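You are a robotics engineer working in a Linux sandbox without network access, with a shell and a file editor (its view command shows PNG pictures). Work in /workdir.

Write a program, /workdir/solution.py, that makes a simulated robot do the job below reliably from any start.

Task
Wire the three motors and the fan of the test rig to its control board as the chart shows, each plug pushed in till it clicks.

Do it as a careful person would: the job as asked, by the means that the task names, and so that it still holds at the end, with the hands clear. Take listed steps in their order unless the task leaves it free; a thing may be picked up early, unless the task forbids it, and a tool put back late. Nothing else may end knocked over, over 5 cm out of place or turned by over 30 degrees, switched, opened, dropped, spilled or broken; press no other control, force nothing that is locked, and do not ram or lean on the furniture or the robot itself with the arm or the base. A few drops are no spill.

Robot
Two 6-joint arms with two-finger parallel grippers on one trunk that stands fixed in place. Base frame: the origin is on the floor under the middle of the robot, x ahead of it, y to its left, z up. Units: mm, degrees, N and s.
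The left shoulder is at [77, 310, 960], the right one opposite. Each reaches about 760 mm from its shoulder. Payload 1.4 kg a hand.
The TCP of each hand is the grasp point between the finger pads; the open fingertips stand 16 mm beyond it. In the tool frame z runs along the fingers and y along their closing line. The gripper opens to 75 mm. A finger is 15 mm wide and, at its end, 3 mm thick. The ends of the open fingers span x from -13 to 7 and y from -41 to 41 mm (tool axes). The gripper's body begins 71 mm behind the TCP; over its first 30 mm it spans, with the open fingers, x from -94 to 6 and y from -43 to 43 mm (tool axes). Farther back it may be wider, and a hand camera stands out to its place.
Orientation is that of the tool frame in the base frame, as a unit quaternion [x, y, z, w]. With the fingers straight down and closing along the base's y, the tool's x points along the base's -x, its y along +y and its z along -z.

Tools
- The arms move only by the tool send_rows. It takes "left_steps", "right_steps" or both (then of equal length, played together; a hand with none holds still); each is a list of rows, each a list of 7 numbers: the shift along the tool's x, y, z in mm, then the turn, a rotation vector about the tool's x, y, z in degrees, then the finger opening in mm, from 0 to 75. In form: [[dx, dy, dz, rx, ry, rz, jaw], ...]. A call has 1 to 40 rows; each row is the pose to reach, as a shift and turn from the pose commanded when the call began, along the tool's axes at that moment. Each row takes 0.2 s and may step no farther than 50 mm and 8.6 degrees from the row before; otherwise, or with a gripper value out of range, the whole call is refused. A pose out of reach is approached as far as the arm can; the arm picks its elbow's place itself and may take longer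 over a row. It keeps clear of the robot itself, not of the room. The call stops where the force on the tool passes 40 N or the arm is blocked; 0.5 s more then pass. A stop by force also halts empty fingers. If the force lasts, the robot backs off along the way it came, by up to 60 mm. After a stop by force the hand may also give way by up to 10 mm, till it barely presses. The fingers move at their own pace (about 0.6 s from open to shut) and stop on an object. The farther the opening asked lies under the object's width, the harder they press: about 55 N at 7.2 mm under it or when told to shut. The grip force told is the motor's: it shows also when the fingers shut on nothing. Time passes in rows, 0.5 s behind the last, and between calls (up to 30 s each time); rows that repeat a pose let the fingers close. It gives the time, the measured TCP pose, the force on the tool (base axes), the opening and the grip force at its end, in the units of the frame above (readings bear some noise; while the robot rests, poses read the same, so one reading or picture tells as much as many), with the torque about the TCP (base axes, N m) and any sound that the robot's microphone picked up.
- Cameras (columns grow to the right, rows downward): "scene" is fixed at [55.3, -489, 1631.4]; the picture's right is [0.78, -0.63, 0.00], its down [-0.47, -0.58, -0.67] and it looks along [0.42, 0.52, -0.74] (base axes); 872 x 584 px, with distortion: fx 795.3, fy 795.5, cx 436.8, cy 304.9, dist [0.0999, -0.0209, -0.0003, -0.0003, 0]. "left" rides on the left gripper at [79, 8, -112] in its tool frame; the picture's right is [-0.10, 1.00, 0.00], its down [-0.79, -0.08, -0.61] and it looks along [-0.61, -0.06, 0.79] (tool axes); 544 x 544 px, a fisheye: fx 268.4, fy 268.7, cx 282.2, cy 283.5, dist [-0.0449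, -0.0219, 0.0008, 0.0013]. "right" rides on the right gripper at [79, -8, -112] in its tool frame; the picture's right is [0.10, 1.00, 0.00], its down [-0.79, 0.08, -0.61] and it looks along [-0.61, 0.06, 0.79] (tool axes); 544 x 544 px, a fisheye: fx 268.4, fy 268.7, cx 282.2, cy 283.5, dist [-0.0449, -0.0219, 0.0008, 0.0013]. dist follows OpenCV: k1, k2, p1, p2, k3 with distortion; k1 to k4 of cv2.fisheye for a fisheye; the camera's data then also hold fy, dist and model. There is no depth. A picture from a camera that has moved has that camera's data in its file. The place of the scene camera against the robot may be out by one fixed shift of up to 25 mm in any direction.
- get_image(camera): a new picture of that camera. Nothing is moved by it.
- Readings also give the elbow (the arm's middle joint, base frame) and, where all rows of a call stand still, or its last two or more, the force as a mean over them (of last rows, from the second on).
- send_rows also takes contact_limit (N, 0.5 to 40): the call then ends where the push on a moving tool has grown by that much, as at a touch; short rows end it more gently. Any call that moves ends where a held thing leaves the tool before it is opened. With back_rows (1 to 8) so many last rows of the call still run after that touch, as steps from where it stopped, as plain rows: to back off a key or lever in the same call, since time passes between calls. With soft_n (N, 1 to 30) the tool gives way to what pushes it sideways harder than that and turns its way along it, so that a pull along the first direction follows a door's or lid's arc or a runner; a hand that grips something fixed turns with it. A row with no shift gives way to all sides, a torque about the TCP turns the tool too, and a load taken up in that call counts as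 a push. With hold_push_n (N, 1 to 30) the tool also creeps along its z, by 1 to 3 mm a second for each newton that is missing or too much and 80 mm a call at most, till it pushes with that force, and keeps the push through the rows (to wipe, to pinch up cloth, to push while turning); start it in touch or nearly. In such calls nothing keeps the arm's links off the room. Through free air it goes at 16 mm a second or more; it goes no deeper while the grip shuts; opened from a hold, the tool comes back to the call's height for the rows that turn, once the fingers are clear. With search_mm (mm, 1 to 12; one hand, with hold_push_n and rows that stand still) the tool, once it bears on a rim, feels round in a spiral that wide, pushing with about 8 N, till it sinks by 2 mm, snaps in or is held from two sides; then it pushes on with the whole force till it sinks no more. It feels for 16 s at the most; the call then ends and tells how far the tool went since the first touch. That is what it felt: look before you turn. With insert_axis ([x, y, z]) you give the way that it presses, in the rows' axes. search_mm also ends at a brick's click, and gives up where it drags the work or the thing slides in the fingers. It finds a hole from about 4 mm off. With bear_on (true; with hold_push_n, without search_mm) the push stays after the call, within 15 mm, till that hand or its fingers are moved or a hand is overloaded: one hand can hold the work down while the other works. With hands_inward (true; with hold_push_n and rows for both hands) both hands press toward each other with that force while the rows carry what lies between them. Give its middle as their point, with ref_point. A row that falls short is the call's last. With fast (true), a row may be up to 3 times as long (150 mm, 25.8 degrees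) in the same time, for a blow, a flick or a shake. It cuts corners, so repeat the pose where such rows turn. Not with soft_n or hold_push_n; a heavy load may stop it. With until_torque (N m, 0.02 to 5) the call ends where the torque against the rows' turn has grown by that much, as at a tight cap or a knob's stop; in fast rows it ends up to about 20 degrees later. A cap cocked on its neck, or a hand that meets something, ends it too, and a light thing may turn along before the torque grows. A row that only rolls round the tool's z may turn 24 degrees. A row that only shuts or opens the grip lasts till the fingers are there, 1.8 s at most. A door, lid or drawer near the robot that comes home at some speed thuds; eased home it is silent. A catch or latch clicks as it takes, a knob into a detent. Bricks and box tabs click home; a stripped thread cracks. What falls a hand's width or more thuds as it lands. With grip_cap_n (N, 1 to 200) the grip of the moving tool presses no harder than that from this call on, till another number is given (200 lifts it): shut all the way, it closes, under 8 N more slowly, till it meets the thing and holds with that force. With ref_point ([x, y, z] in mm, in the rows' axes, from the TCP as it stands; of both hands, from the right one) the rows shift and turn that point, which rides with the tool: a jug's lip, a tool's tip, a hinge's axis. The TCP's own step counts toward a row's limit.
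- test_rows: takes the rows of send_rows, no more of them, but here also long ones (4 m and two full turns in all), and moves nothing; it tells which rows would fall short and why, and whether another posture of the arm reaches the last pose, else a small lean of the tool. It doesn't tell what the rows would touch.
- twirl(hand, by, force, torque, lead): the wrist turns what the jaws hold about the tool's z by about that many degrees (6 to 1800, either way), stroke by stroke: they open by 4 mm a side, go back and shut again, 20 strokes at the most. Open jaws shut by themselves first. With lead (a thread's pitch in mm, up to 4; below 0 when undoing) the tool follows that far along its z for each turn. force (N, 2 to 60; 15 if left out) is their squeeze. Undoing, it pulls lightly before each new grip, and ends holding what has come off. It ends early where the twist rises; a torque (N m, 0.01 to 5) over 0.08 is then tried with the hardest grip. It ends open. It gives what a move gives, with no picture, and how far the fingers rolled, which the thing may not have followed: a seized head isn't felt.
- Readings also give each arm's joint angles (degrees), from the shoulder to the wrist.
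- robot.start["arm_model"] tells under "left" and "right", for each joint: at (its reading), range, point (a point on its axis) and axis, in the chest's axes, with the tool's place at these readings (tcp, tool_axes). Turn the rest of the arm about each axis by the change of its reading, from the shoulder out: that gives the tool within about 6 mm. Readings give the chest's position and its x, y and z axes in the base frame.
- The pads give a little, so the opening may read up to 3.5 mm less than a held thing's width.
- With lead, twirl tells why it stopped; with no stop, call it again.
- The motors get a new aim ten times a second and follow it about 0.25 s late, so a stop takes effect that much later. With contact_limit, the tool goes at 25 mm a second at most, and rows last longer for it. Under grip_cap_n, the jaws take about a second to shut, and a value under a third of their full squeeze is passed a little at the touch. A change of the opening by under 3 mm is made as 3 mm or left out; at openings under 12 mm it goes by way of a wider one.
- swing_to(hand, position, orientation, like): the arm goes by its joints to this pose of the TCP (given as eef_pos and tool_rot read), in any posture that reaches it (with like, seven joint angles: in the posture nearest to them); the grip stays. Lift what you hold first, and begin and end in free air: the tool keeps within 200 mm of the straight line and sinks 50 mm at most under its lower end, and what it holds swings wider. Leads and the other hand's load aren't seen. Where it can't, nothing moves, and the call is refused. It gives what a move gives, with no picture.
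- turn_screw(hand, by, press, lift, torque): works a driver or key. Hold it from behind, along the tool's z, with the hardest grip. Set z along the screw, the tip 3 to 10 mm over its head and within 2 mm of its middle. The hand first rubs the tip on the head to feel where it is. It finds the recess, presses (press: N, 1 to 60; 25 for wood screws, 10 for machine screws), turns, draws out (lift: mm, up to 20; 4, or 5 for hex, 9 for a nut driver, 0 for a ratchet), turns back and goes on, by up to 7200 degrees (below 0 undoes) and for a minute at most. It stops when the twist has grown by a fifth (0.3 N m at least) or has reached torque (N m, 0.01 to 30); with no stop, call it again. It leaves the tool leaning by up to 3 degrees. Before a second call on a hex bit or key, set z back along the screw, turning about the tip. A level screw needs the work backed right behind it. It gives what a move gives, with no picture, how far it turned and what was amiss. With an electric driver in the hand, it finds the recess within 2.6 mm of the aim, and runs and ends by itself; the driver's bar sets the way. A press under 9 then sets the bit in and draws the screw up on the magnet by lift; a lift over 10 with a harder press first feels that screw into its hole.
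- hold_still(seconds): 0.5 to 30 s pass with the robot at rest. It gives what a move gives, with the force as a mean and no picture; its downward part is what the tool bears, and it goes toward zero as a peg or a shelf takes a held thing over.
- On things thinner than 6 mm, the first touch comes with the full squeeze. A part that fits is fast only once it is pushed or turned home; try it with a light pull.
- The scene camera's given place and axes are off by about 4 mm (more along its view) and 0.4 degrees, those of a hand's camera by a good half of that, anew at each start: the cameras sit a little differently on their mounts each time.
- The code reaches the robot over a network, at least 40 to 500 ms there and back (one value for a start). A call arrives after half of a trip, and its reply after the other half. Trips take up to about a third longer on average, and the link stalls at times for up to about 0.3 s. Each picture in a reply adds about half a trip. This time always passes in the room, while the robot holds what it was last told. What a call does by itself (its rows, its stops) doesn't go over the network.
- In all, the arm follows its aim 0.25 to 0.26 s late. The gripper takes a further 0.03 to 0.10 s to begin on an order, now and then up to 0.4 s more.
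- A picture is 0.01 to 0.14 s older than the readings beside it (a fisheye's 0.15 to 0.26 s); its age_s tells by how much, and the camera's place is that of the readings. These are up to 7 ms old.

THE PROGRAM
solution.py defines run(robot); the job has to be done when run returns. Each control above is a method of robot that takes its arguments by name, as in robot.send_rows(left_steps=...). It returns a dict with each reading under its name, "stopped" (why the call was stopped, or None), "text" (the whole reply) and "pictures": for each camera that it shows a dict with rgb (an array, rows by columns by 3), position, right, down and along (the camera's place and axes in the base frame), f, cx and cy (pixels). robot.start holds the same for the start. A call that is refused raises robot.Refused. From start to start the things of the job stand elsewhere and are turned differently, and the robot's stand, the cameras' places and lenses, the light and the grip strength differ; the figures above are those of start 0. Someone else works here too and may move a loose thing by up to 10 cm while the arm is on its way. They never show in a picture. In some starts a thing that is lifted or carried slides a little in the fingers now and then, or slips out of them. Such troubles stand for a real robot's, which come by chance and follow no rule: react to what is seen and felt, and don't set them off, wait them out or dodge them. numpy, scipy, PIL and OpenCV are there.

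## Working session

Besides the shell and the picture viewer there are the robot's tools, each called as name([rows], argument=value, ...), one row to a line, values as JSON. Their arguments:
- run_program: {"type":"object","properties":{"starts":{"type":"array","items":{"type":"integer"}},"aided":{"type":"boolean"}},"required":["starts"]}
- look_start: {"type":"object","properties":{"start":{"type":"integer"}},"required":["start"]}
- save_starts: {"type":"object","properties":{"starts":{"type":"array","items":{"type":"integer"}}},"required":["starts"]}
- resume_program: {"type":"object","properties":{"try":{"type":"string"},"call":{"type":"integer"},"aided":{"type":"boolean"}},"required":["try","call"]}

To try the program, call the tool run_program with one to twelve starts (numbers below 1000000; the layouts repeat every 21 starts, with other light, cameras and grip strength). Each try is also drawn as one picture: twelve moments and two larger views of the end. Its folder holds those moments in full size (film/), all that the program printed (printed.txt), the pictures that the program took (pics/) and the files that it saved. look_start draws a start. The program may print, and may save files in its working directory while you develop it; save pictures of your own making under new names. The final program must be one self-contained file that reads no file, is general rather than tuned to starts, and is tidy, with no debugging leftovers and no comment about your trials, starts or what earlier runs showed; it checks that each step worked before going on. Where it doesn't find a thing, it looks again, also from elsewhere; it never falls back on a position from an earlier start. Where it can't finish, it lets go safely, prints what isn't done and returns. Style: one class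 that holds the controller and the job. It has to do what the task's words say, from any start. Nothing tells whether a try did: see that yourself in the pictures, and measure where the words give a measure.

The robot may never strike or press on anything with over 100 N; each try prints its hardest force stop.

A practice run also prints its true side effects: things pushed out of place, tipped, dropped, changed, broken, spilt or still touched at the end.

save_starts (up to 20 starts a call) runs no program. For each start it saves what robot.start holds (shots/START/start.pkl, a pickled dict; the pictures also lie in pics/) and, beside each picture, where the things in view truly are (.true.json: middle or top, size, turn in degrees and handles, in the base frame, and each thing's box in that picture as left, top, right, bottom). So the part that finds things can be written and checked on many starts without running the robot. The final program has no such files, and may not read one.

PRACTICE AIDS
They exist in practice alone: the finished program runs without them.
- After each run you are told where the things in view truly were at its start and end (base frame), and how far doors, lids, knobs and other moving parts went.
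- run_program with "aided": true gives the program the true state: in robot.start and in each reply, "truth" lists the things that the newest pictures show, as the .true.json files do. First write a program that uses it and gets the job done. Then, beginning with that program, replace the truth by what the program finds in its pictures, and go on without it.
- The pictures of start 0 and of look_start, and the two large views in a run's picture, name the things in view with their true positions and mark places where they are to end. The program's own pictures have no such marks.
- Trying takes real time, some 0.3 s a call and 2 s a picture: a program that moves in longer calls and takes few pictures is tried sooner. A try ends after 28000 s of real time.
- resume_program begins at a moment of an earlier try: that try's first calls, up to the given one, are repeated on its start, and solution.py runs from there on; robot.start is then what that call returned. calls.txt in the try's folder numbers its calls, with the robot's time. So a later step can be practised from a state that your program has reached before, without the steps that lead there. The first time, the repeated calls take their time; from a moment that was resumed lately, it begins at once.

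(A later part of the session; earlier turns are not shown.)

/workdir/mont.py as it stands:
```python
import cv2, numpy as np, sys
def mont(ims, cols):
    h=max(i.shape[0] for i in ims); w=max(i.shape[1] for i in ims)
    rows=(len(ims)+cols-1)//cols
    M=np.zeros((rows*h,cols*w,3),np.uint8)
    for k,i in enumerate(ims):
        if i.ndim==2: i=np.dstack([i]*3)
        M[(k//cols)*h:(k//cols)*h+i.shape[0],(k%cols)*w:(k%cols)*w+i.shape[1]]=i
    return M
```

View /workdir/view/m0.png

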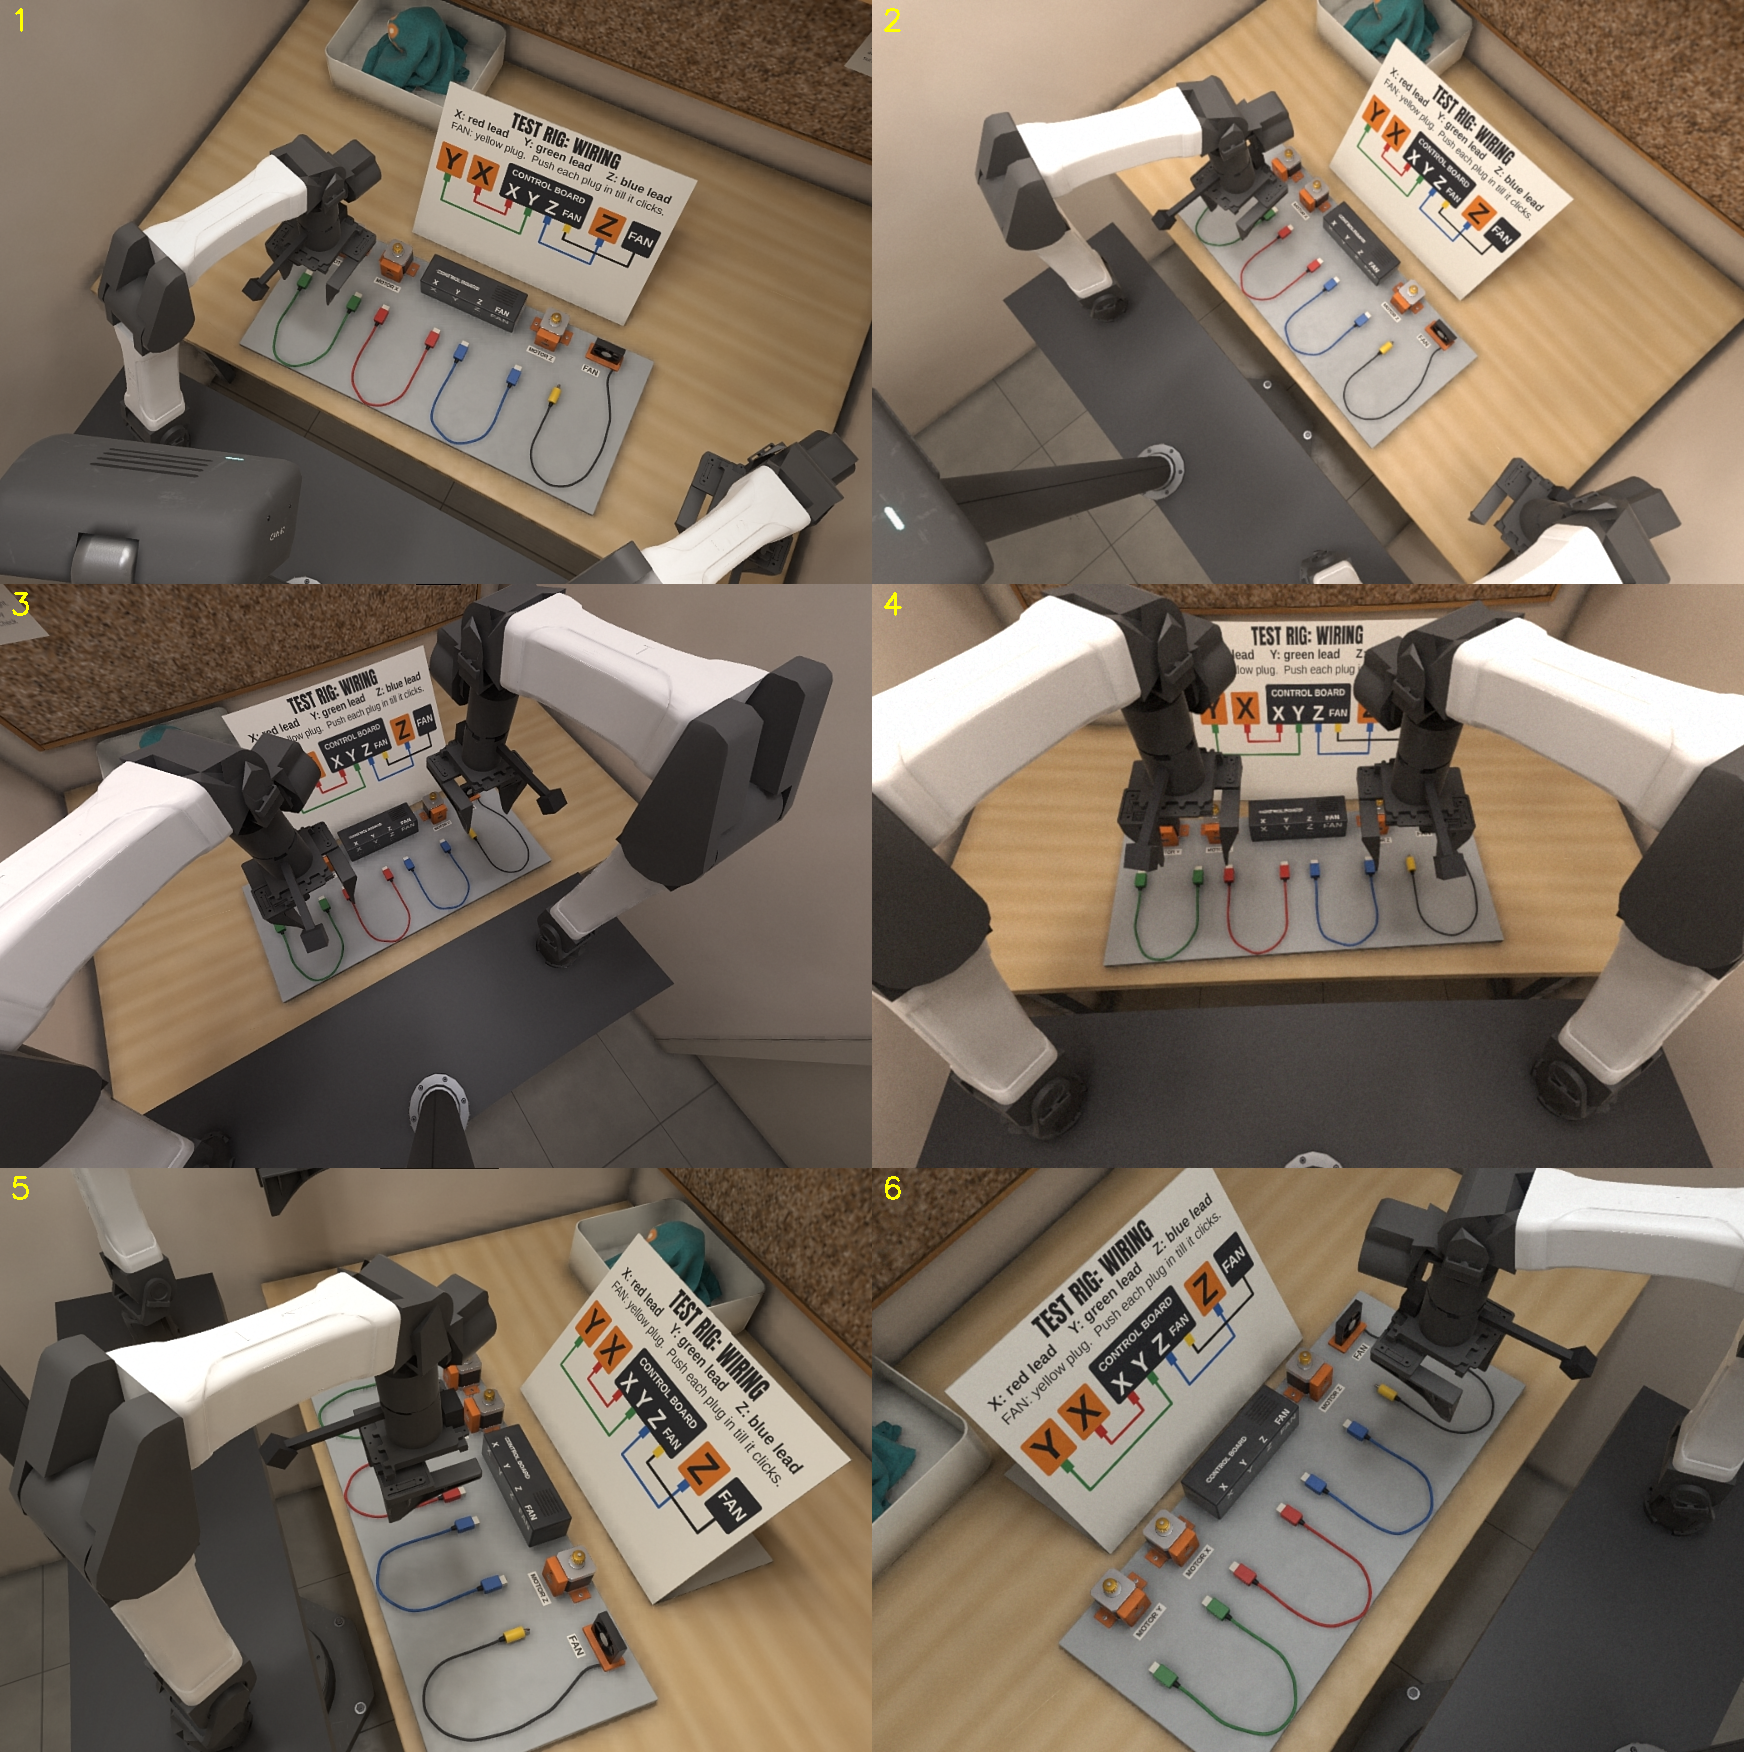

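```bash
cd /workdir; python3 -c "
from mont import *
ims=[]
for s in range(7,22):
    i=cv2.imread(f'shots/{s}/pics/000_scene.png'); i=cv2.resize(i,None,fx=0.7,fy=0.7,interpolation=cv2.INTER_AREA); cv2.putText(i,str(s),(10,30),0,1,(0,255,255),2); ims.append(i)
cv2.imwrite(f'view/m1.png',mont(ims,3))
import pickle
for s in list(range(24)):
    d=pickle.load(open(f'shots/{s}/start.pkl','rb'))
    print(s,d['left_eef_pos'],d['left_tool_rot'],d['right_eef_pos'],d['right_tool_rot'],d['chest position'], d['pictures']['left']['rgb'].shape, d['pictures']['left']['f'],d['pictures']['left']['model'],d['pictures']['scene']['rgb'].shape)
"
```

```text
0 [268.0, 452.3, 1014.3] [-0.001, 1.0, 0.005, 0.001] [254.7, -472.2, 978.8] [0.001, 1.0, -0.007, 0.0] [-0.0, -0.1, 960.0] (544, 544, 3) 268.4 fisheye (584, 872, 3)
1 [341.7, 200.5, 979.8] [-0.001, 1.0, 0.001, 0.004] [269.7, -449.0, 976.0] [0.001, 1.0, -0.006, 0.0] [-0.1, 0.1, 960.0] (544, 544, 3) 268.4 fisheye (584, 872, 3)
2 [314.9, 235.0, 979.4] [0.001, 1.0, -0.004, -0.004] [294.7, -407.3, 978.3] [0.0, 1.0, -0.003, -0.001] [0.1, 0.1, 960.0] (544, 544, 3) 268.4 fisheye (584, 872, 3)
3 [272.0, 20.6, 980.4] [0.002, 1.0, 0.0, 0.001] [282.2, -274.8, 1007.5] [0.001, 1.0, 0.003, -0.002] [-0.0, -0.1, 959.9] (544, 544, 3) 268.4 fisheye (584, 872, 3)
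4 [308.4, 127.9, 1005.3] [0.0, 1.0, -0.003, 0.0] [309.1, -126.8, 979.9] [0.0, 1.0, -0.001, 0.002] [-0.2, -0.2, 960.0] (544, 544, 3) 268.4 fisheye (584, 872, 3)
5 [284.8, 427.8, 979.3] [-0.001, 1.0, 0.005, 0.001] [291.6, -161.6, 979.8] [0.002, 1.0, -0.001, -0.003] [0.0, 0.1, 959.9] (544, 544, 3) 268.4 fisheye (584, 872, 3)
6 [283.8, 431.2, 977.9] [0.001, 1.0, 0.007, 0.001] [322.4, -227.1, 979.8] [0.002, 1.0, 0.001, -0.002] [0.1, 0.1, 960.2] (544, 544, 3) 268.4 fisheye (584, 872, 3)
7 [313.7, 112.8, 980.2] [0.002, 1.0, -0.004, 0.001] [293.1, -158.8, 1024.9] [0.0, 1.0, 0.002, -0.001] [0.0, -0.0, 960.0] (544, 544, 3) 268.4 fisheye (584, 872, 3)
8 [319.5, 230.8, 978.8] [0.0, 1.0, 0.006, -0.007] [263.1, -74.3, 1011.9] [-0.001, 1.0, 0.004, 0.003] [-0.0, -0.1, 960.0] (544, 544, 3) 268.4 fisheye (584, 872, 3)
9 [297.6, 404.8, 977.4] [-0.001, 1.0, 0.006, 0.001] [332.6, -212.9, 979.9] [0.001, 1.0, 0.002, 0.0] [-0.0, 0.1, 959.8] (544, 544, 3) 268.4 fisheye (584, 872, 3)
10 [307.8, 382.4, 979.6] [0.0, 1.0, 0.004, 0.003] [263.4, -291.9, 979.7] [0.0, 1.0, 0.003, -0.005] [0.0, 0.0, 960.1] (544, 544, 3) 268.4 fisheye (584, 872, 3)
11 [254.0, 473.4, 979.3] [-0.001, 1.0, 0.007, -0.001] [313.2, -115.5, 979.5] [-0.001, 1.0, -0.003, 0.0] [-0.0, -0.0, 959.9] (544, 544, 3) 268.4 fisheye (584, 872, 3)
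12 [294.0, 406.7, 976.5] [0.0, 1.0, 0.005, -0.003] [352.9, -288.6, 979.7] [0.001, 1.0, 0.002, 0.002] [-0.1, -0.2, 960.1] (544, 544, 3) 268.4 fisheye (584, 872, 3)
13 [332.3, 215.5, 979.4] [-0.001, 1.0, 0.004, 0.001] [294.4, -407.9, 976.3] [0.001, 1.0, -0.004, -0.002] [-0.1, 0.1, 959.9] (544, 544, 3) 268.4 fisheye (584, 872, 3)
14 [254.6, 474.1, 979.4] [0.001, 1.0, 0.006, 0.001] [311.9, -117.6, 979.7] [0.0, 1.0, 0.002, -0.001] [0.2, -0.1, 960.0] (544, 544, 3) 268.4 fisheye (584, 872, 3)
15 [307.5, 383.3, 978.2] [0.004, 1.0, 0.004, 0.002] [299.6, -257.6, 980.1] [0.002, 1.0, 0.002, 0.002] [0.0, -0.2, 960.1] (544, 544, 3) 268.4 fisheye (584, 872, 3)
16 [284.3, 433.3, 978.7] [0.001, 1.0, 0.005, -0.003] [299.6, -146.4, 1012.8] [0.001, 1.0, 0.0, -0.002] [0.1, 0.1, 960.0] (544, 544, 3) 268.4 fisheye (584, 872, 3)
17 [297.5, 402.0, 977.7] [0.0, 1.0, 0.004, -0.001] [329.1, -217.0, 980.0] [0.001, 1.0, 0.003, -0.001] [0.1, -0.0, 960.1] (544, 544, 3) 268.4 fisheye (584, 872, 3)
18 [307.3, 132.3, 1000.5] [0.001, 1.0, 0.002, 0.002] [291.9, -157.2, 979.9] [-0.001, 1.0, -0.002, -0.006] [-0.1, 0.0, 959.9] (544, 544, 3) 268.4 fisheye (584, 872, 3)
19 [295.5, 404.8, 978.5] [0.0, 1.0, 0.004, -0.002] [292.8, -263.4, 979.9] [0.001, 1.0, 0.002, -0.002] [-0.1, 0.1, 960.1] (544, 544, 3) 268.4 fisheye (584, 872, 3)
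20 [284.1, 429.3, 979.2] [-0.004, 1.0, 0.005, 0.001] [338.1, -202.8, 979.7] [0.0, 1.0, 0.002, -0.002] [0.0, -0.0, 960.0] (544, 544, 3) 268.4 fisheye (584, 872, 3)
21 [270.0, 455.1, 978.8] [-0.001, 1.0, 0.005, 0.001] [254.4, -471.9, 978.8] [0.001, 1.0, -0.007, 0.0] [0.0, -0.0, 960.2] (544, 544, 3) 268.4 fisheye (584, 872, 3)
22 [250.7, 472.9, 1021.4] [0.001, 1.0, 0.008, 0.001] [316.9, -104.7, 979.7] [-0.001, 1.0, -0.002, 0.001] [0.0, 0.1, 959.9] (544, 544, 3) 268.4 fisheye (584, 872, 3)
23 [288.0, 268.0, 979.7] [0.0, 1.0, -0.003, -0.003] [267.7, -54.6, 979.8] [0.001, 1.0, 0.0, 0.001] [0.2, -0.1, 959.9] (544, 544, 3) 268.4 fisheye (584, 872, 3)
```

View /workdir/view/m1.png

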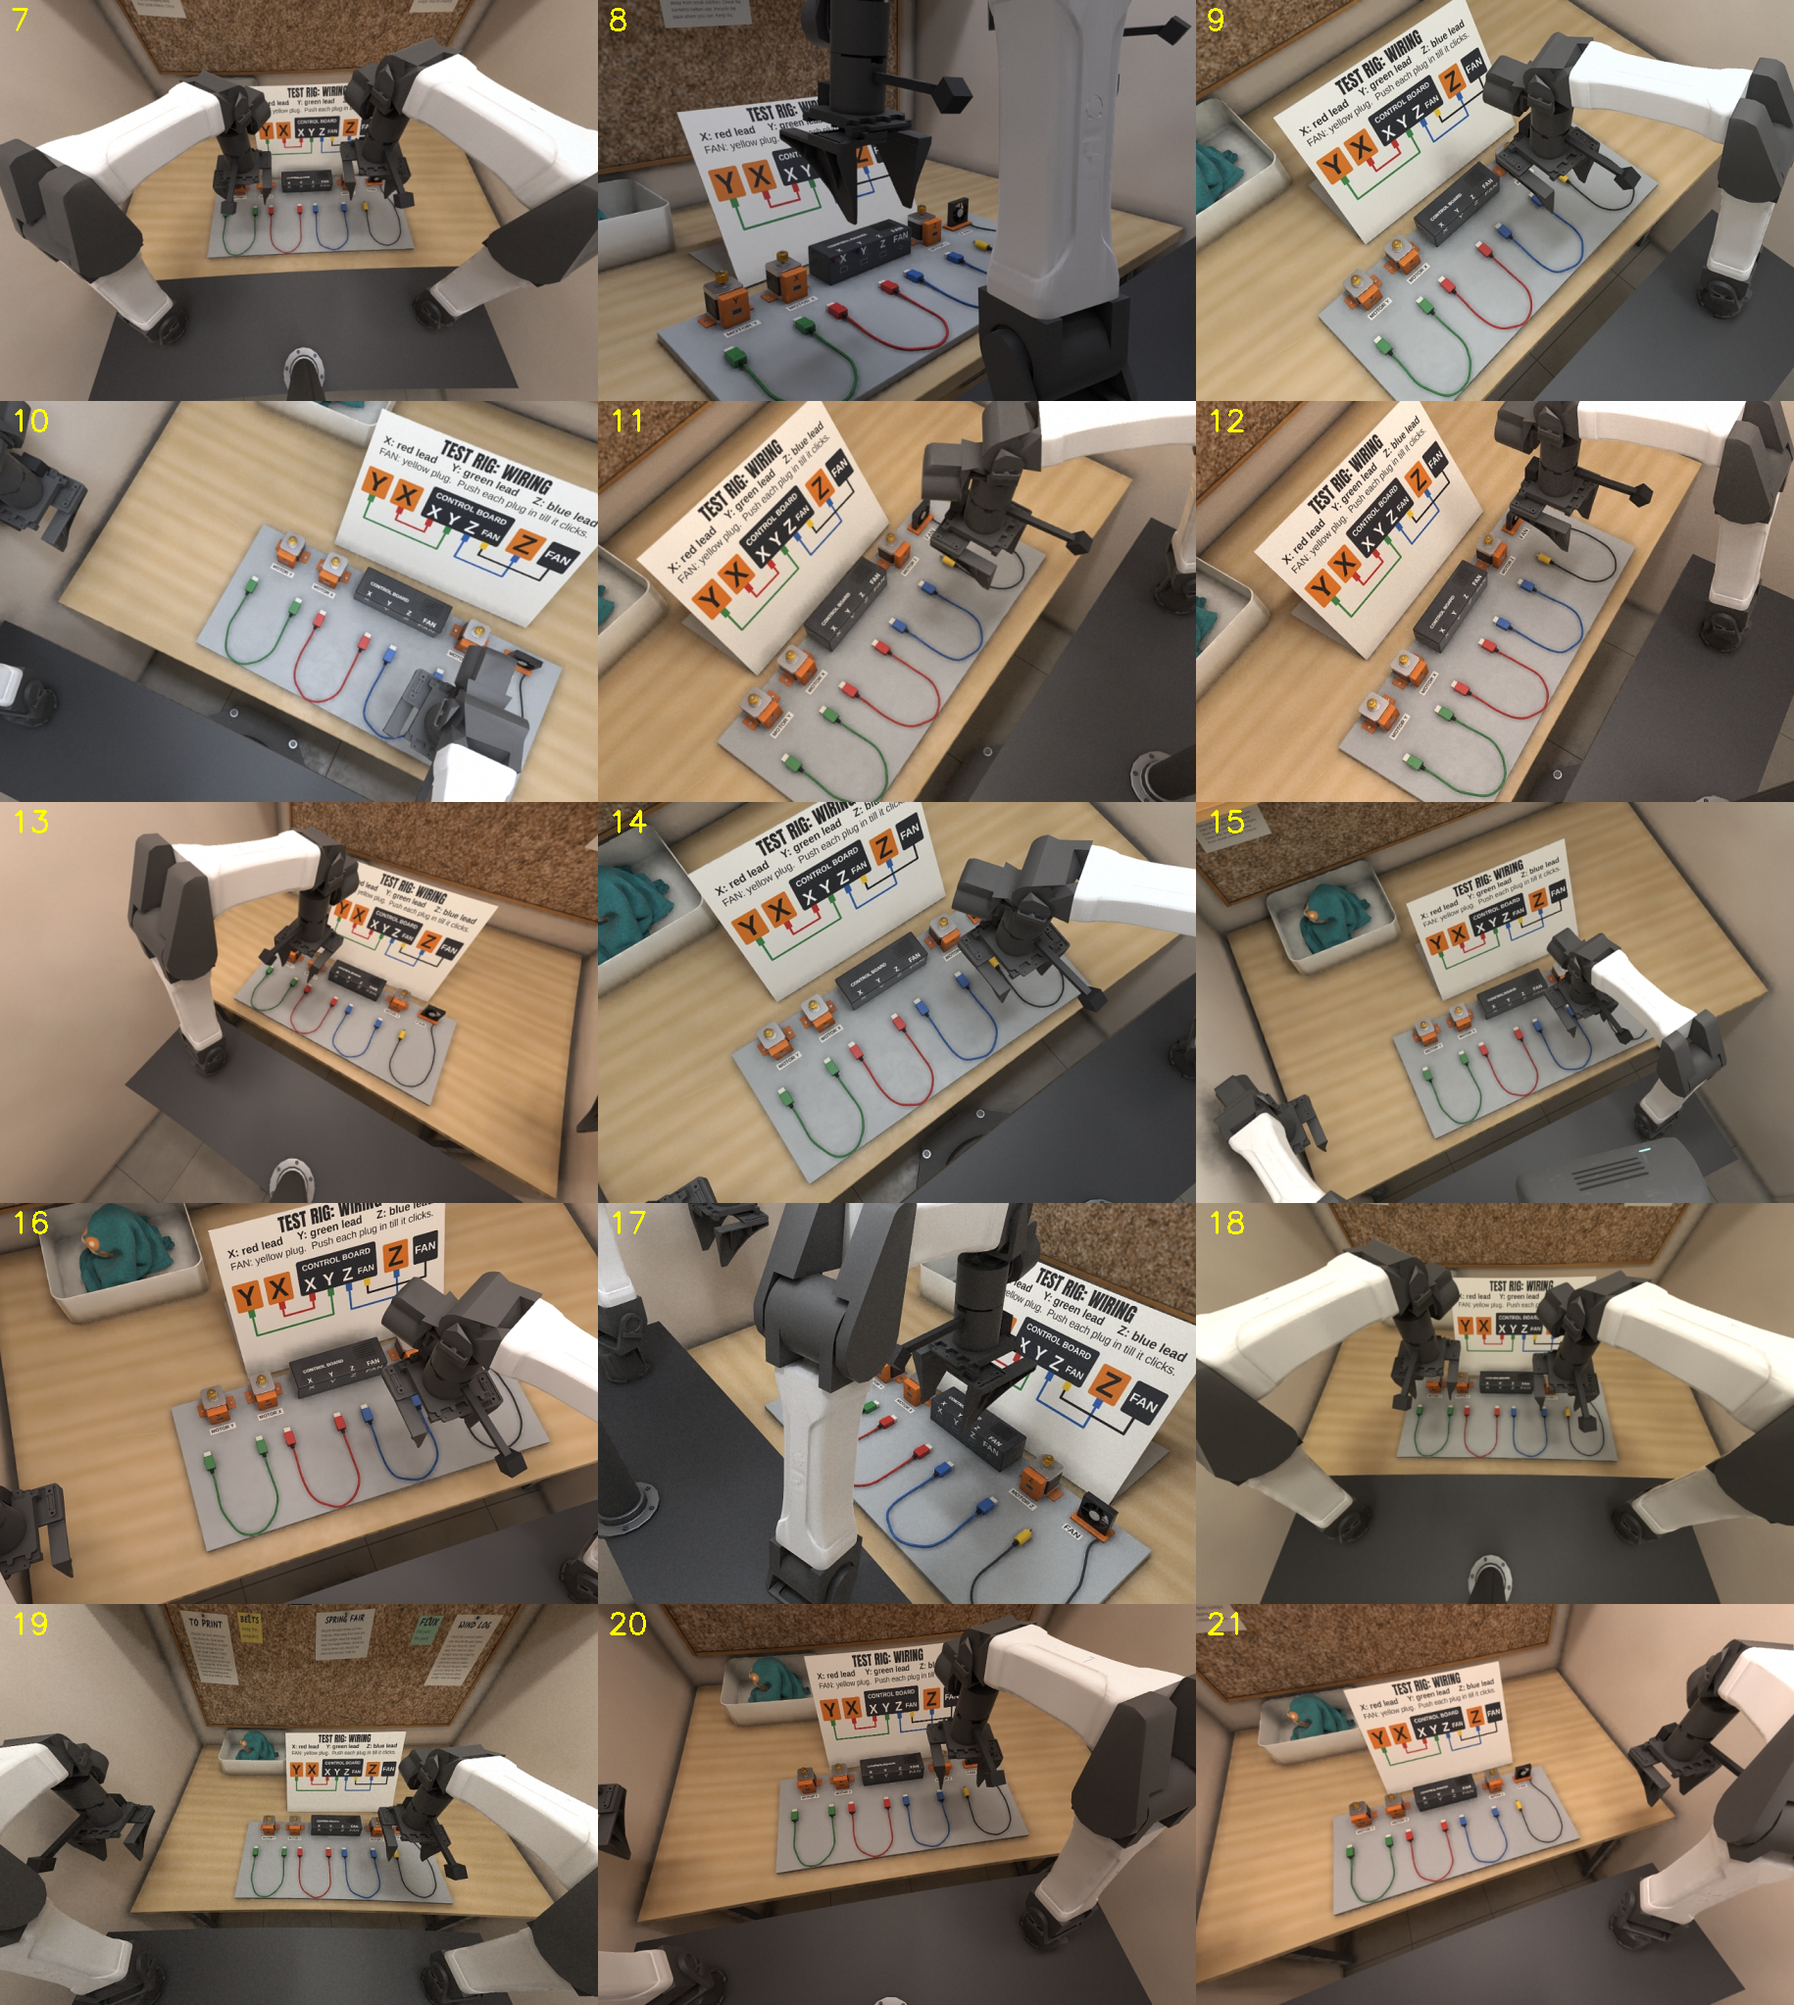

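```bash
cd /workdir; cat > devlib.py <<'E'
import numpy as np, pickle, cv2
from scipy.spatial.transform import Rotation as Rot
DOWN=np.array([[-1.,0,0],[0,1,0],[0,0,-1]])
def Rz(d): return Rot.from_euler('z',d,degrees=True).as_matrix()
def Ry(d): return Rot.from_euler('y',d,degrees=True).as_matrix()
def Rx(d): return Rot.from_euler('x',d,degrees=True).as_matrix()
class Dev:
    def __init__(s,robot):
        s.r=robot; s.last=robot.start; s.log=[]
        s.cmd={h:s.read(h) for h in('left','right')}
        s.jaw={h:s.last[h+'_finger_gap'] for h in('left','right')}
    def read(s,h):
        return np.array(s.last[h+'_eef_pos'],float),Rot.from_quat(s.last[h+'_tool_rot']).as_matrix()
    def note(s,kind,rep,**k):
        s.log.append(dict(kind=kind,rep=rep,cmd={h:(c[0].copy(),c[1].copy()) for h,c in s.cmd.items()},**k))
    def move(s,h,p,R,jaw=None,step=30,rstep=6,hold=0,quiet=False,**kw):
        p=np.array(p,float); p0,R0=s.cmd[h]
        if jaw is not None: s.jaw[h]=jaw
        d=R0.T@(p-p0); rv=Rot.from_matrix(R0.T@R).as_rotvec(degrees=True)
        n=int(max(1,np.ceil(np.linalg.norm(d)/step),np.ceil(np.linalg.norm(rv)/rstep)))
        rows=[[*(d*k/n),*(rv*k/n),s.jaw[h]] for k in list(range(1,n+1))+[n]*hold]
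        rows=[[float(x) for x in r] for r in rows]
        rep=s.r.send_rows(**{h+'_steps':rows},**kw)
        s.cmd[h]=(p,R); s.last=rep; s.note('move',rep,hand=h)
        q,Q=s.read(h)
        if not quiet: print(h,'t',rep['time_s'],'cmd',p.round(1),'err',(q-p).round(1),'rot',Rot.from_matrix(Q@R.T).as_rotvec(degrees=True).round(2),'F',rep[h+'_contact_force'],'gap',rep[h+'_finger_gap'],rep['stopped'],list(rep.get('pictures',{})))
        return rep
    def pic(s,c):
        rep=s.r.get_image(camera=c); s.note('pic',rep,cam=c); return rep['pictures'][c]
    def save(s,n='log.pkl'):
        pickle.dump(s.log,open(n,'wb'))
E
cat > solution.py <<'E'
import sys; sys.path.insert(0,'/workdir')
from devlib import *
def run(robot):
    d=Dev(robot)
    print([t for t in robot.start['truth']][:3] if not isinstance(robot.start['truth'],dict) else robot.start['truth'].keys())
    c=np.array([419,13,0.]); A=Rz(2)
    P=lambda u,v,z: c+A@np.array([u,v,z])
    try:
        r=d.move('left',P(0,130,900),A@DOWN); print(r['text']); print(r.keys())
        r=robot.get_image(camera='left'); print(r['text']); print(r.keys()); print(r.get('truth'))
        d.pic('left')
        d.move('left',P(14,130,830),A@DOWN); d.pic('left')
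        d.move('left',P(14,130,800),A@DOWN,jaw=40); d.pic('left')
        d.move('left',P(40,30,800),A@DOWN,jaw=40); d.pic('left')
        d.move('left',P(50,0,800),A@DOWN,jaw=17); d.pic('left')
        d.move('left',P(50,0,800),A@Ry(-30)@DOWN,jaw=75); d.pic('left')
        d.move('left',P(50,170,800),A@Ry(-30)@DOWN,jaw=75); d.pic('left')
        d.move('left',P(50,260,800),A@Ry(-30)@DOWN,jaw=75); d.pic('left')
        d.move('left',P(0,260,900),A@DOWN,jaw=75)
        d.move('right',P(0,-200,900),A@DOWN,jaw=75); d.pic('right')
        d.move('right',P(14,-200,800),A@DOWN,jaw=75); d.pic('right')
        d.move('right',P(50,-50,800),A@Ry(-30)@DOWN,jaw=75); d.pic('right')
        d.pic('scene')
    finally:
        d.save()
E
```

```text
(no output)
```

run_program(starts=[1], aided=true)

```text
start 1: the program ran to its end; ended at 21 s after 25 calls; force stops 0; side effects: none; picture: runs/003_start1/film.png
truly, at the start (base frame, mm): green lead middle [329.0, 246.0, 757.0]; green plug middle [424.0, 298.0, 760.0], turned -88.0 degrees; green plug middle [427.0, 198.0, 760.0], turned -88.0 degrees; red lead middle [333.0, 90.0, 757.0]; red plug middle [428.0, 143.0, 760.0], turned -88.0 degrees; red plug middle [431.0, 43.0, 760.0], turned -88.0 degrees; blue lead middle [337.0, -64.0, 757.0]; blue plug middle [433.0, -12.0, 760.0], turned -88.0 degrees; blue plug middle [435.0, -112.0, 760.0], turned -88.0 degrees; fan lead middle [381.0, -248.0, 756.0]; yellow plug middle [437.0, -187.0, 761.0], turned -89.0 degrees; test rig middle [419.0, 13.0, 782.0], turned -88.0 degrees
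truly, at the end (base frame, mm): green lead middle [329.0, 246.0, 757.0]; green plug middle [424.0, 298.0, 760.0], turned -88.0 degrees; green plug middle [427.0, 198.0, 760.0], turned -88.0 degrees; red lead middle [333.0, 90.0, 757.0]; red plug middle [428.0, 143.0, 760.0], turned -88.0 degrees; red plug middle [431.0, 43.0, 760.0], turned -88.0 degrees; blue lead middle [337.0, -64.0, 757.0]; blue plug middle [433.0, -12.0, 760.0], turned -88.0 degrees; blue plug middle [435.0, -112.0, 760.0], turned -88.0 degrees; fan lead middle [381.0, -248.0, 756.0]; yellow plug middle [437.0, -187.0, 761.0], turned -89.0 degrees; test rig middle [419.0, 13.0, 782.0], turned -88.0 degrees; wiring chart middle [703.0, -30.0, 873.0], turned -89.0 degrees
 766.0]}, {'name': 'red plug', 'centre': [431.0, 43.0, 760.0], 'size': [17.0, 12.0, 35.0], 'yaw': -88.0, 'tilt': 90, 'foot_top_z': [754.0, 766.0]}, {'name': 'blue lead', 'centre': [337.0, -64.0, 757.0], 'corners': [[304.0, -103.0, 756.0], [412.0, -112.0, 760.0], [409.0, -12.0, 760.0], [299.0, -24.0, 756.0]], 'top_z': 760.0}, {'name': 'blue plug', 'centre': [433.0, -12.0, 760.0], 'size': [17.0, 12.0, 35.0], 'yaw': -88.0, 'tilt': 90, 'foot_top_z': [754.0, 766.0]}, {'name': 'blue plug', 'centre': [435.0, -112.0, 760.0], 'size': [17.0, 12.0, 35.0], 'yaw': -88.0, 'tilt': 90, 'foot_top_z': [754.0, 766.0]}, {'name': 'fan lead', 'centre': [381.0, -248.0, 756.0], 'corners': [[311.0, -271.0, 756.0], [521.0, -256.0, 758.0], [521.0, -256.0, 758.0], [309.0, -204.0, 756.0]], 'top_z': 761.0}, {'name': 'yellow plug', 'centre': [437.0, -187.0, 761.0], 'size': [14.0, 14.0, 36.0], 'yaw': -89.0, 'tilt': 90, 'foot_top_z': [754.0, 768.0]}, {'name': 'test rig', 'centre': [419.0, 13.0, 782.0], 'size': [660.0, 287.0, 84.0], 'yaw': -88.0, 'tilt': 0, 'foot_top_z':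 [740.0, 824.0]}, {'name': 'wiring chart', 'centre': [703.0, -30.0, 873.0], 'size': [420.0, 193.0, 265.0], 'yaw': -89.0, 'tilt': 0, 'foot_top_z': [740.0, 1005.0]}]
left t 3.2 cmd [428.5 143.4 830. ] err [ 0.9 -1.3  2.2] rot [-0.11 -0.46 -0.05] F [0.4, 0.1, 1.9] gap 74.9 None []
left t 4.7 cmd [428.5 143.4 800. ] err [ 0.3 -0.8  1.9] rot [ 0.   -0.23 -0.05] F [0.0, -0.1, 0.8] gap 39.9 None []
left t 6.3 cmd [457.9  44.4 800. ] err [0.4 0.3 2.2] rot [-0.22 -0.35 -0.17] F [-2.9, 1.9, -0.1] gap 39.9 None []
left t 7.5 cmd [469.   14.7 800. ] err [6.1 1.7 0.9] rot [-1.11 -1.97 -0.28] F [-0.6, 0.3, -0.6] gap 17.2 None []
left t 9.3 cmd [469.   14.7 800. ] err [-2.9  6.9 -3.1] rot [-0.05  0.45  0.36] F [1.3, -1.0, -0.7] gap 74.9 None []
left t 11.3 cmd [463.  184.6 800. ] err [-2.5  6.2 -1.9] rot [0.07 0.32 0.39] F [1.6, 0.0, -1.0] gap 74.9 None []
left t 12.7 cmd [459.9 274.6 800. ] err [-3.1  5.  -2.4] rot [-0.02  0.45  0.25] F [0.7, 0.3, 0.9] gap 74.9 None []
left t 14.5 cmd [409.9 272.8 900. ] err [-3.2  6.6  0.6] rot [ 0.24 -0.34 -0.05] F [0.8, -0.4, 0.2] gap 74.9 None []
right t 17.4 cmd [ 426.  -186.9  900. ] err [ 1.  -0.6  0.4] rot [ 0.   -0.23  0.06] F [-1.3, 0.5, -1.1] gap 74.9 None []
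right t 19.0 cmd [ 440.  -186.4  800. ] err [1.2 1.3 2.1] rot [ 0.   -0.23 -0.05] F [-0.7, 0.4, 0.8] gap 74.9 None []
right t 20.9 cmd [470.7 -35.2 800. ] err [-0.3  1.4  3.1] rot [ 0.35 -0.01  0.23] F [-1.5, -0.5, -0.1] gap 74.9 None []
```

```bash
cd /workdir; ls -R runs/003_start1 | head -60; cut -c1-400 runs/003_start1/printed.txt | head -60; cat runs/003_start1/calls.txt | head; python3 -c "
from mont import *
import glob
f=sorted(glob.glob('runs/003_start1/pics/*.png'));print(f)
cv2.imwrite('view/a.png',mont([cv2.imread(x) for x in f if 'scene' not in x and '000' not in x][1:],4))
"
```

```text
runs/003_start1:
calls.txt
film
film.png
log.pkl
pics
printed.txt
solution.py

runs/003_start1/film:
00_0s.png
01_0s.png
02_6s.png
03_6s.png
04_11s.png
05_11s.png
06_17s.png
07_17s.png
08_21s.png
09_21s.png
10_21s.png
11_21s.png

runs/003_start1/pics:
000_left.json
000_left.png
000_right.json
000_right.png
000_scene.json
000_scene.png
002_left.json
002_left.png
003_left.json
003_left.png
005_left.json
005_left.png
007_left.json
007_left.png
010_left.json
010_left.png
012_left.json
012_left.png
014_left.json
014_left.png
016_left.json
016_left.png
019_left.json
019_left.png
023_right.json
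023_right.png
025_right.json
025_right.png
027_right.json
027_right.png
028_scene.json
028_scene.png
[{'name': 'green lead', 'centre': [329.0, 246.0, 757.0], 'corners': [[293.0, 210.0, 756.0], [404.0, 198.0, 760.0], [401.0, 297.0, 760.0], [282.0, 275.0, 756.0]], 'top_z': 760.0}, {'name': 'green plug', 'centre': [424.0, 298.0, 760.0], 'size': [17.0, 12.0, 35.0], 'yaw': -88.0, 'tilt': 90, 'foot_top_z': [754.0, 766.0]}, {'name': 'green plug', 'centre': [427.0, 198.0, 760.0], 'size': [17.0, 12.0, 35.
left t 1.6 cmd [414.5 142.9 900. ] err [-0.2  1.1  1.1] rot [-0.11 -0.46 -0.28] F [-0.6, -0.2, 0.2] gap 74.9 None []
time_s: 1.6
left_eef_pos: [414.3, 144.0, 901.1]
left_tool_rot: [-0.015, 1.0, -0.001, 0.004]
left_contact_force: [-0.6, -0.2, 0.2]
left_ft_torque: [-0.01, 0.0, 0.0]
left_finger_gap: 74.9
left_grip_force: 0.0
left_joint angles: [21.2, 36.0, 0.0, 75.1, 68.5, 90.1, 23.0]
left_elbow: [223.0, 237.0, 1173.9]
right_eef_pos: [269.8, -449.0, 976.0]
right_tool_rot: [0.001, 1.0, -0.006, 0.0]
right_contact_force: [0.3, 0.4, -0.6]
right_ft_torque: [0.02, 0.02, 0.02]
right_finger_gap: 74.9
right_grip_force: 0.0
right_joint angles: [-30.1, 4.5, 0.0, 100.8, 74.3, 90.6, -30.0]
right_elbow: [94.9, -319.9, 1223.1]
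left joints allow a turn about the tool's z of: [150.0, -90.0]
chest position: [-0.1, 0.1, 960.0]
chest axes: [[1.0, 0.0, 0.0], [0.0, 1.0, 0.0], [0.0, 0.0, 1.0]]
dict_keys(['stopped', 'text', 'time_s', 'left_eef_pos', 'left_tool_rot', 'left_contact_force', 'left_ft_torque', 'left_finger_gap', 'left_grip_force', 'left_joint angles', 'left_elbow', 'right_eef_pos', 'right_tool_rot', 'right_contact_force', 'right_ft_torque', 'right_finger_gap', 'right_grip_force', 'right_joint angles', 'right_elbow', "left joints allow a turn about the tool's z of", 'chest pos
taken
dict_keys(['stopped', 'text', 'taken', 'truth', 'pictures'])
[{'name': 'green lead', 'centre': [329.0, 246.0, 757.0], 'corners': [[293.0, 210.0, 756.0], [404.0, 198.0, 760.0], [401.0, 297.0, 760.0], [282.0, 275.0, 756.0]], 'top_z': 760.0}, {'name': 'green plug', 'centre': [424.0, 298.0, 760.0], 'size': [17.0, 12.0, 35.0], 'yaw': -88.0, 'tilt': 90, 'foot_top_z': [754.0, 766.0]}, {'name': 'green plug', 'centre': [427.0, 198.0, 760.0], 'size': [17.0, 12.0, 35.
left t 3.2 cmd [428.5 143.4 830. ] err [ 0.9 -1.3  2.2] rot [-0.11 -0.46 -0.05] F [0.4, 0.1, 1.9] gap 74.9 None []
left t 4.7 cmd [428.5 143.4 800. ] err [ 0.3 -0.8  1.9] rot [ 0.   -0.23 -0.05] F [0.0, -0.1, 0.8] gap 39.9 None []
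left t 6.3 cmd [457.9  44.4 800. ] err [0.4 0.3 2.2] rot [-0.22 -0.35 -0.17] F [-2.9, 1.9, -0.1] gap 39.9 None []
left t 7.5 cmd [469.   14.7 800. ] err [6.1 1.7 0.9] rot [-1.11 -1.97 -0.28] F [-0.6, 0.3, -0.6] gap 17.2 None []
left t 9.3 cmd [469.   14.7 800. ] err [-2.9  6.9 -3.1] rot [-0.05  0.45  0.36] F [1.3, -1.0, -0.7] gap 74.9 None []
left t 11.3 cmd [463.  184.6 800. ] err [-2.5  6.2 -1.9] rot [0.07 0.32 0.39] F [1.6, 0.0, -1.0] gap 74.9 None []
left t 12.7 cmd [459.9 274.6 800. ] err [-3.1  5.  -2.4] rot [-0.02  0.45  0.25] F [0.7, 0.3, 0.9] gap 74.9 None []
left t 14.5 cmd [409.9 272.8 900. ] err [-3.2  6.6  0.6] rot [ 0.24 -0.34 -0.05] F [0.8, -0.4, 0.2] gap 74.9 None []
right t 17.4 cmd [ 426.  -186.9  900. ] err [ 1.  -0.6  0.4] rot [ 0.   -0.23  0.06] F [-1.3, 0.5, -1.1] gap 74.9 None []
right t 19.0 cmd [ 440.  -186.4  800. ] err [1.2 1.3 2.1] rot [ 0.   -0.23 -0.05] F [-0.7, 0.4, 0.8] gap 74.9 None []
right t 20.9 cmd [470.7 -35.2 800. ] err [-0.3  1.4  3.1] rot [ 0.35 -0.01  0.23] F [-1.5, -0.5, -0.1] gap 74.9 None []
1 1.6 s send_rows
2 1.7 s get_image
3 1.9 s get_image
4 3.2 s send_rows
5 3.3 s get_image
6 4.7 s send_rows
7 4.8 s get_image
8 6.3 s send_rows
9 6.4 s get_image
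10 7.5 s send_rows
['runs/003_start1/pics/000_left.png', 'runs/003_start1/pics/000_right.png', 'runs/003_start1/pics/000_scene.png', 'runs/003_start1/pics/002_left.png', 'runs/003_start1/pics/003_left.png', 'runs/003_start1/pics/005_left.png', 'runs/003_start1/pics/007_left.png', 'runs/003_start1/pics/010_left.png', 'runs/003_start1/pics/012_left.png', 'runs/003_start1/pics/014_left.png', 'runs/003_start1/pics/016_left.png', 'runs/003_start1/pics/019_left.png', 'runs/003_start1/pics/023_right.png', 'runs/003_start1/pics/025_right.png', 'runs/003_start1/pics/027_right.png', 'runs/003_start1/pics/028_scene.png']
```

View /workdir/view/a.png

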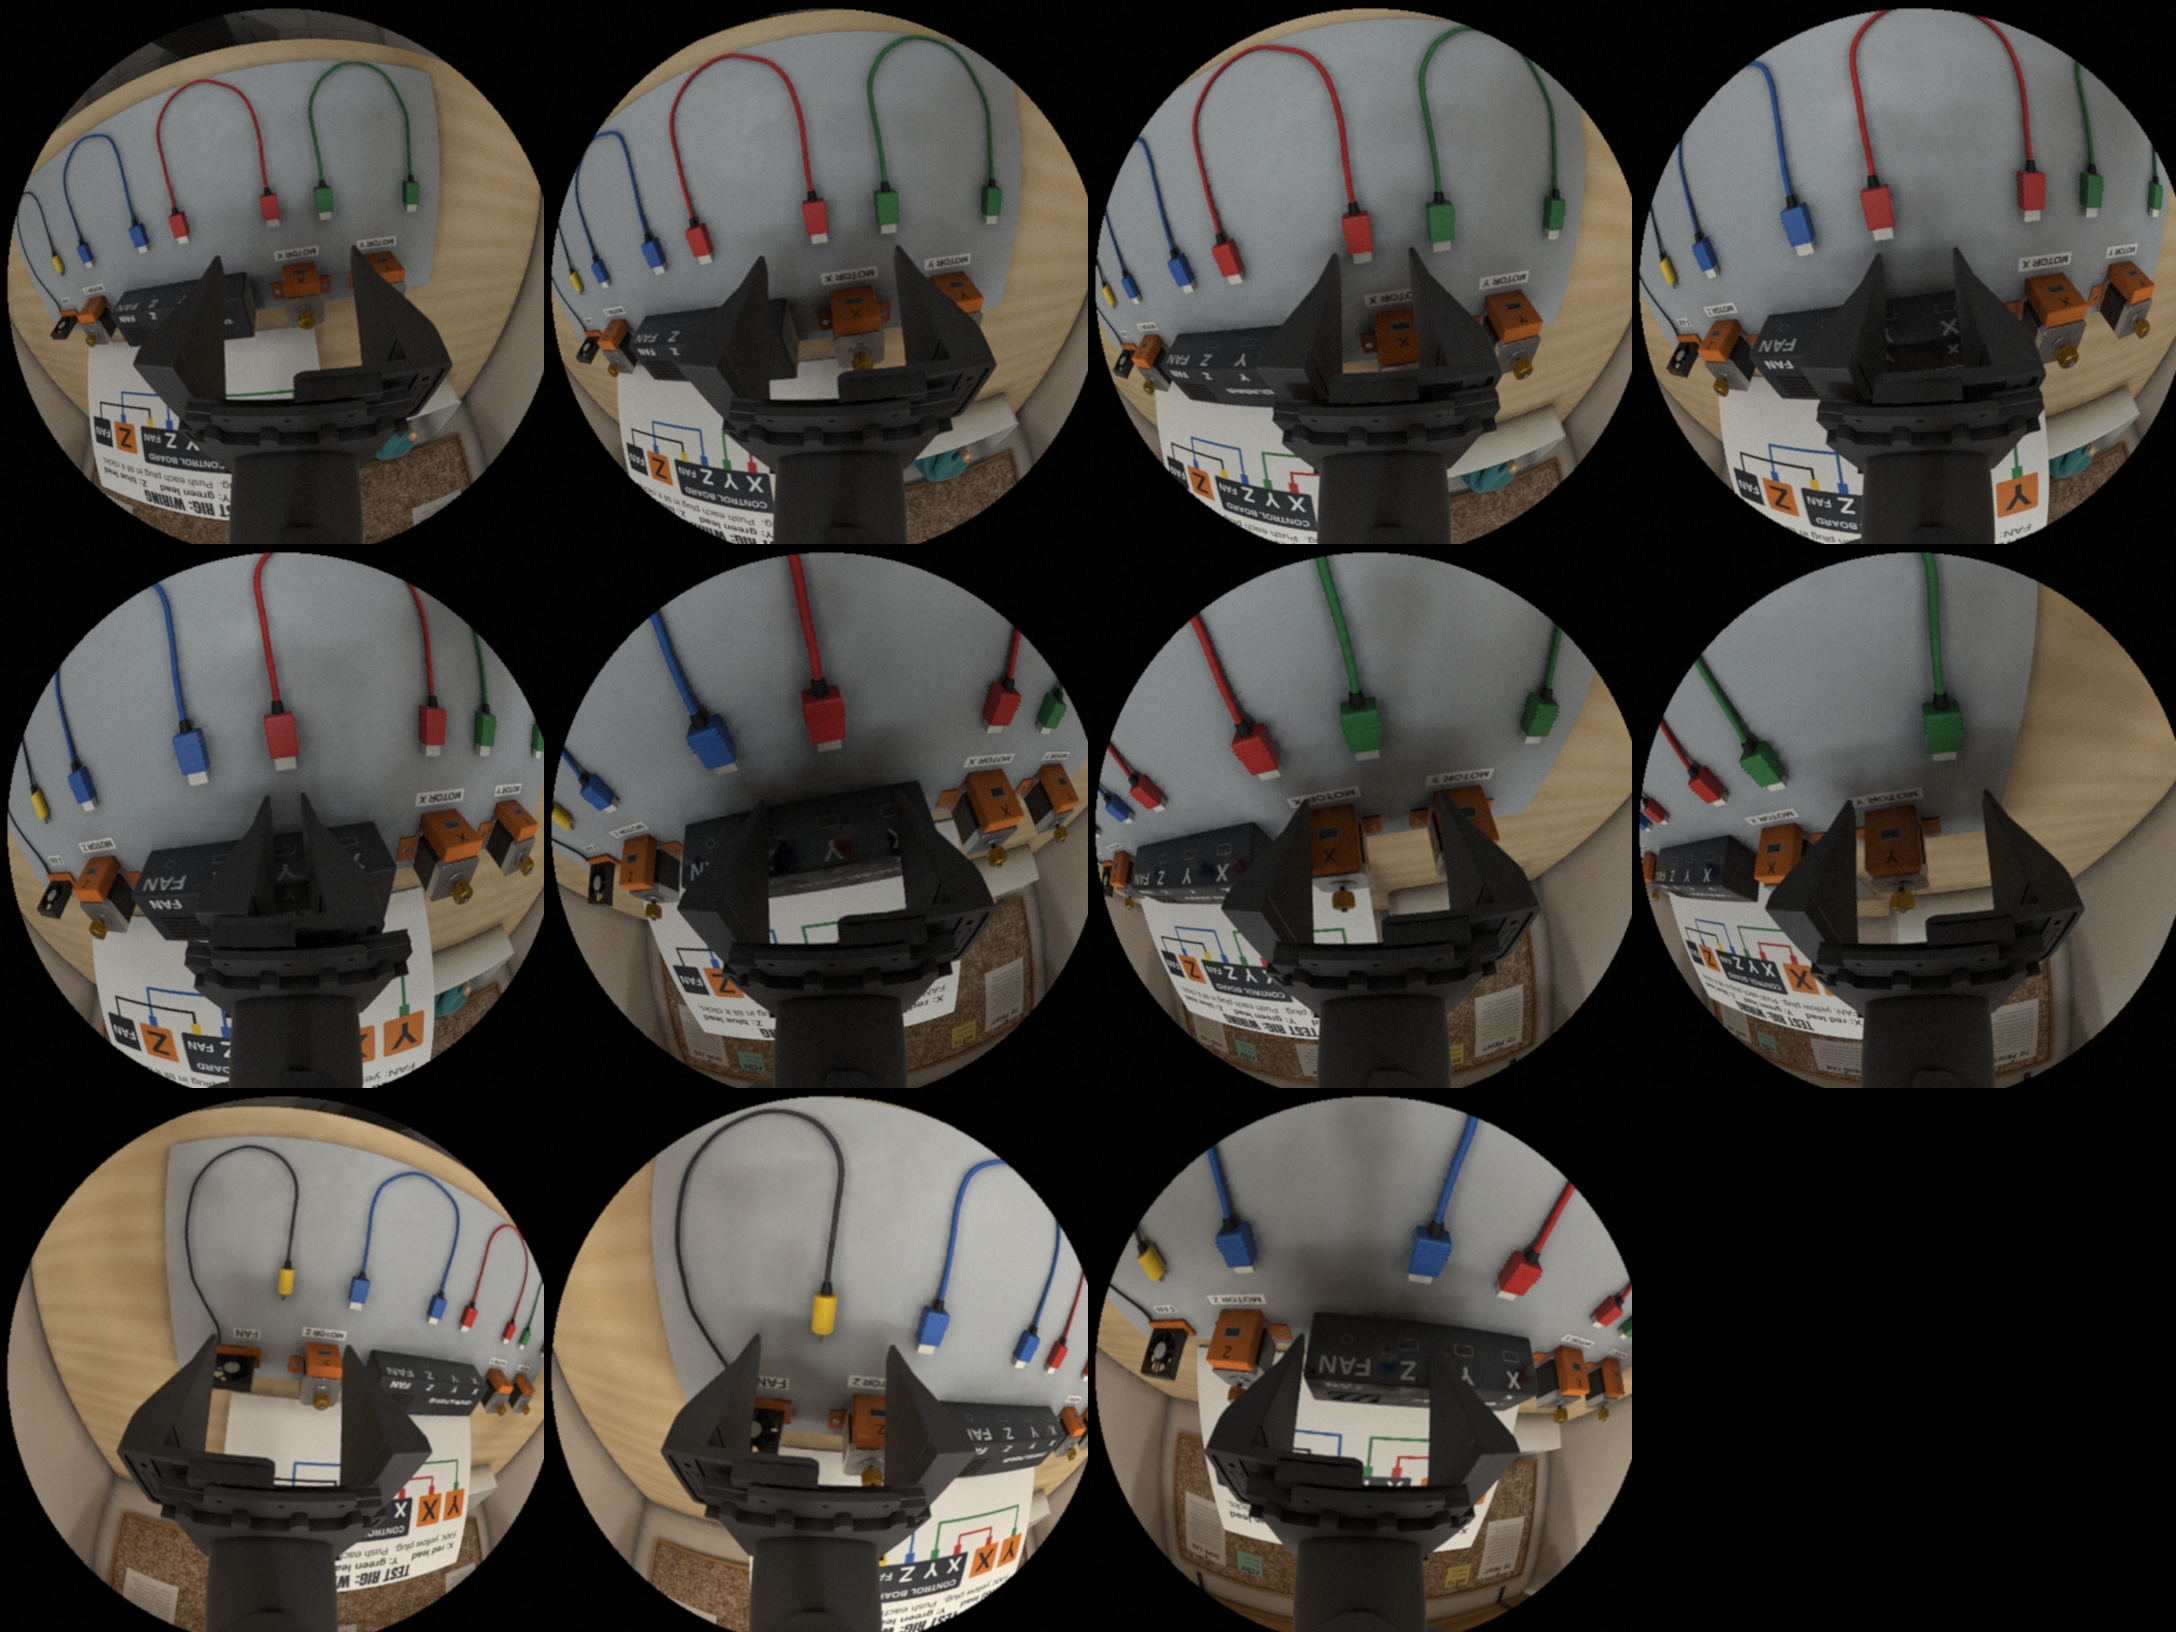

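```bash
cd /workdir; python3 -c "
from mont import *
def z(f,x0,y0,x1,y1,k=4,g=0.6):
    i=cv2.imread('runs/003_start1/pics/'+f)[y0:y1,x0:x1]
    i=cv2.resize(i,None,fx=k,fy=k,interpolation=cv2.INTER_CUBIC)
    return (255*(i/255.)**g).astype(np.uint8)[::-1,::-1]
cv2.imwrite('view/a.png',mont([z('027_right.png',40,130,500,330),z('010_left.png',60,180,520,380)],1))
"

```

```text
(no output)
```

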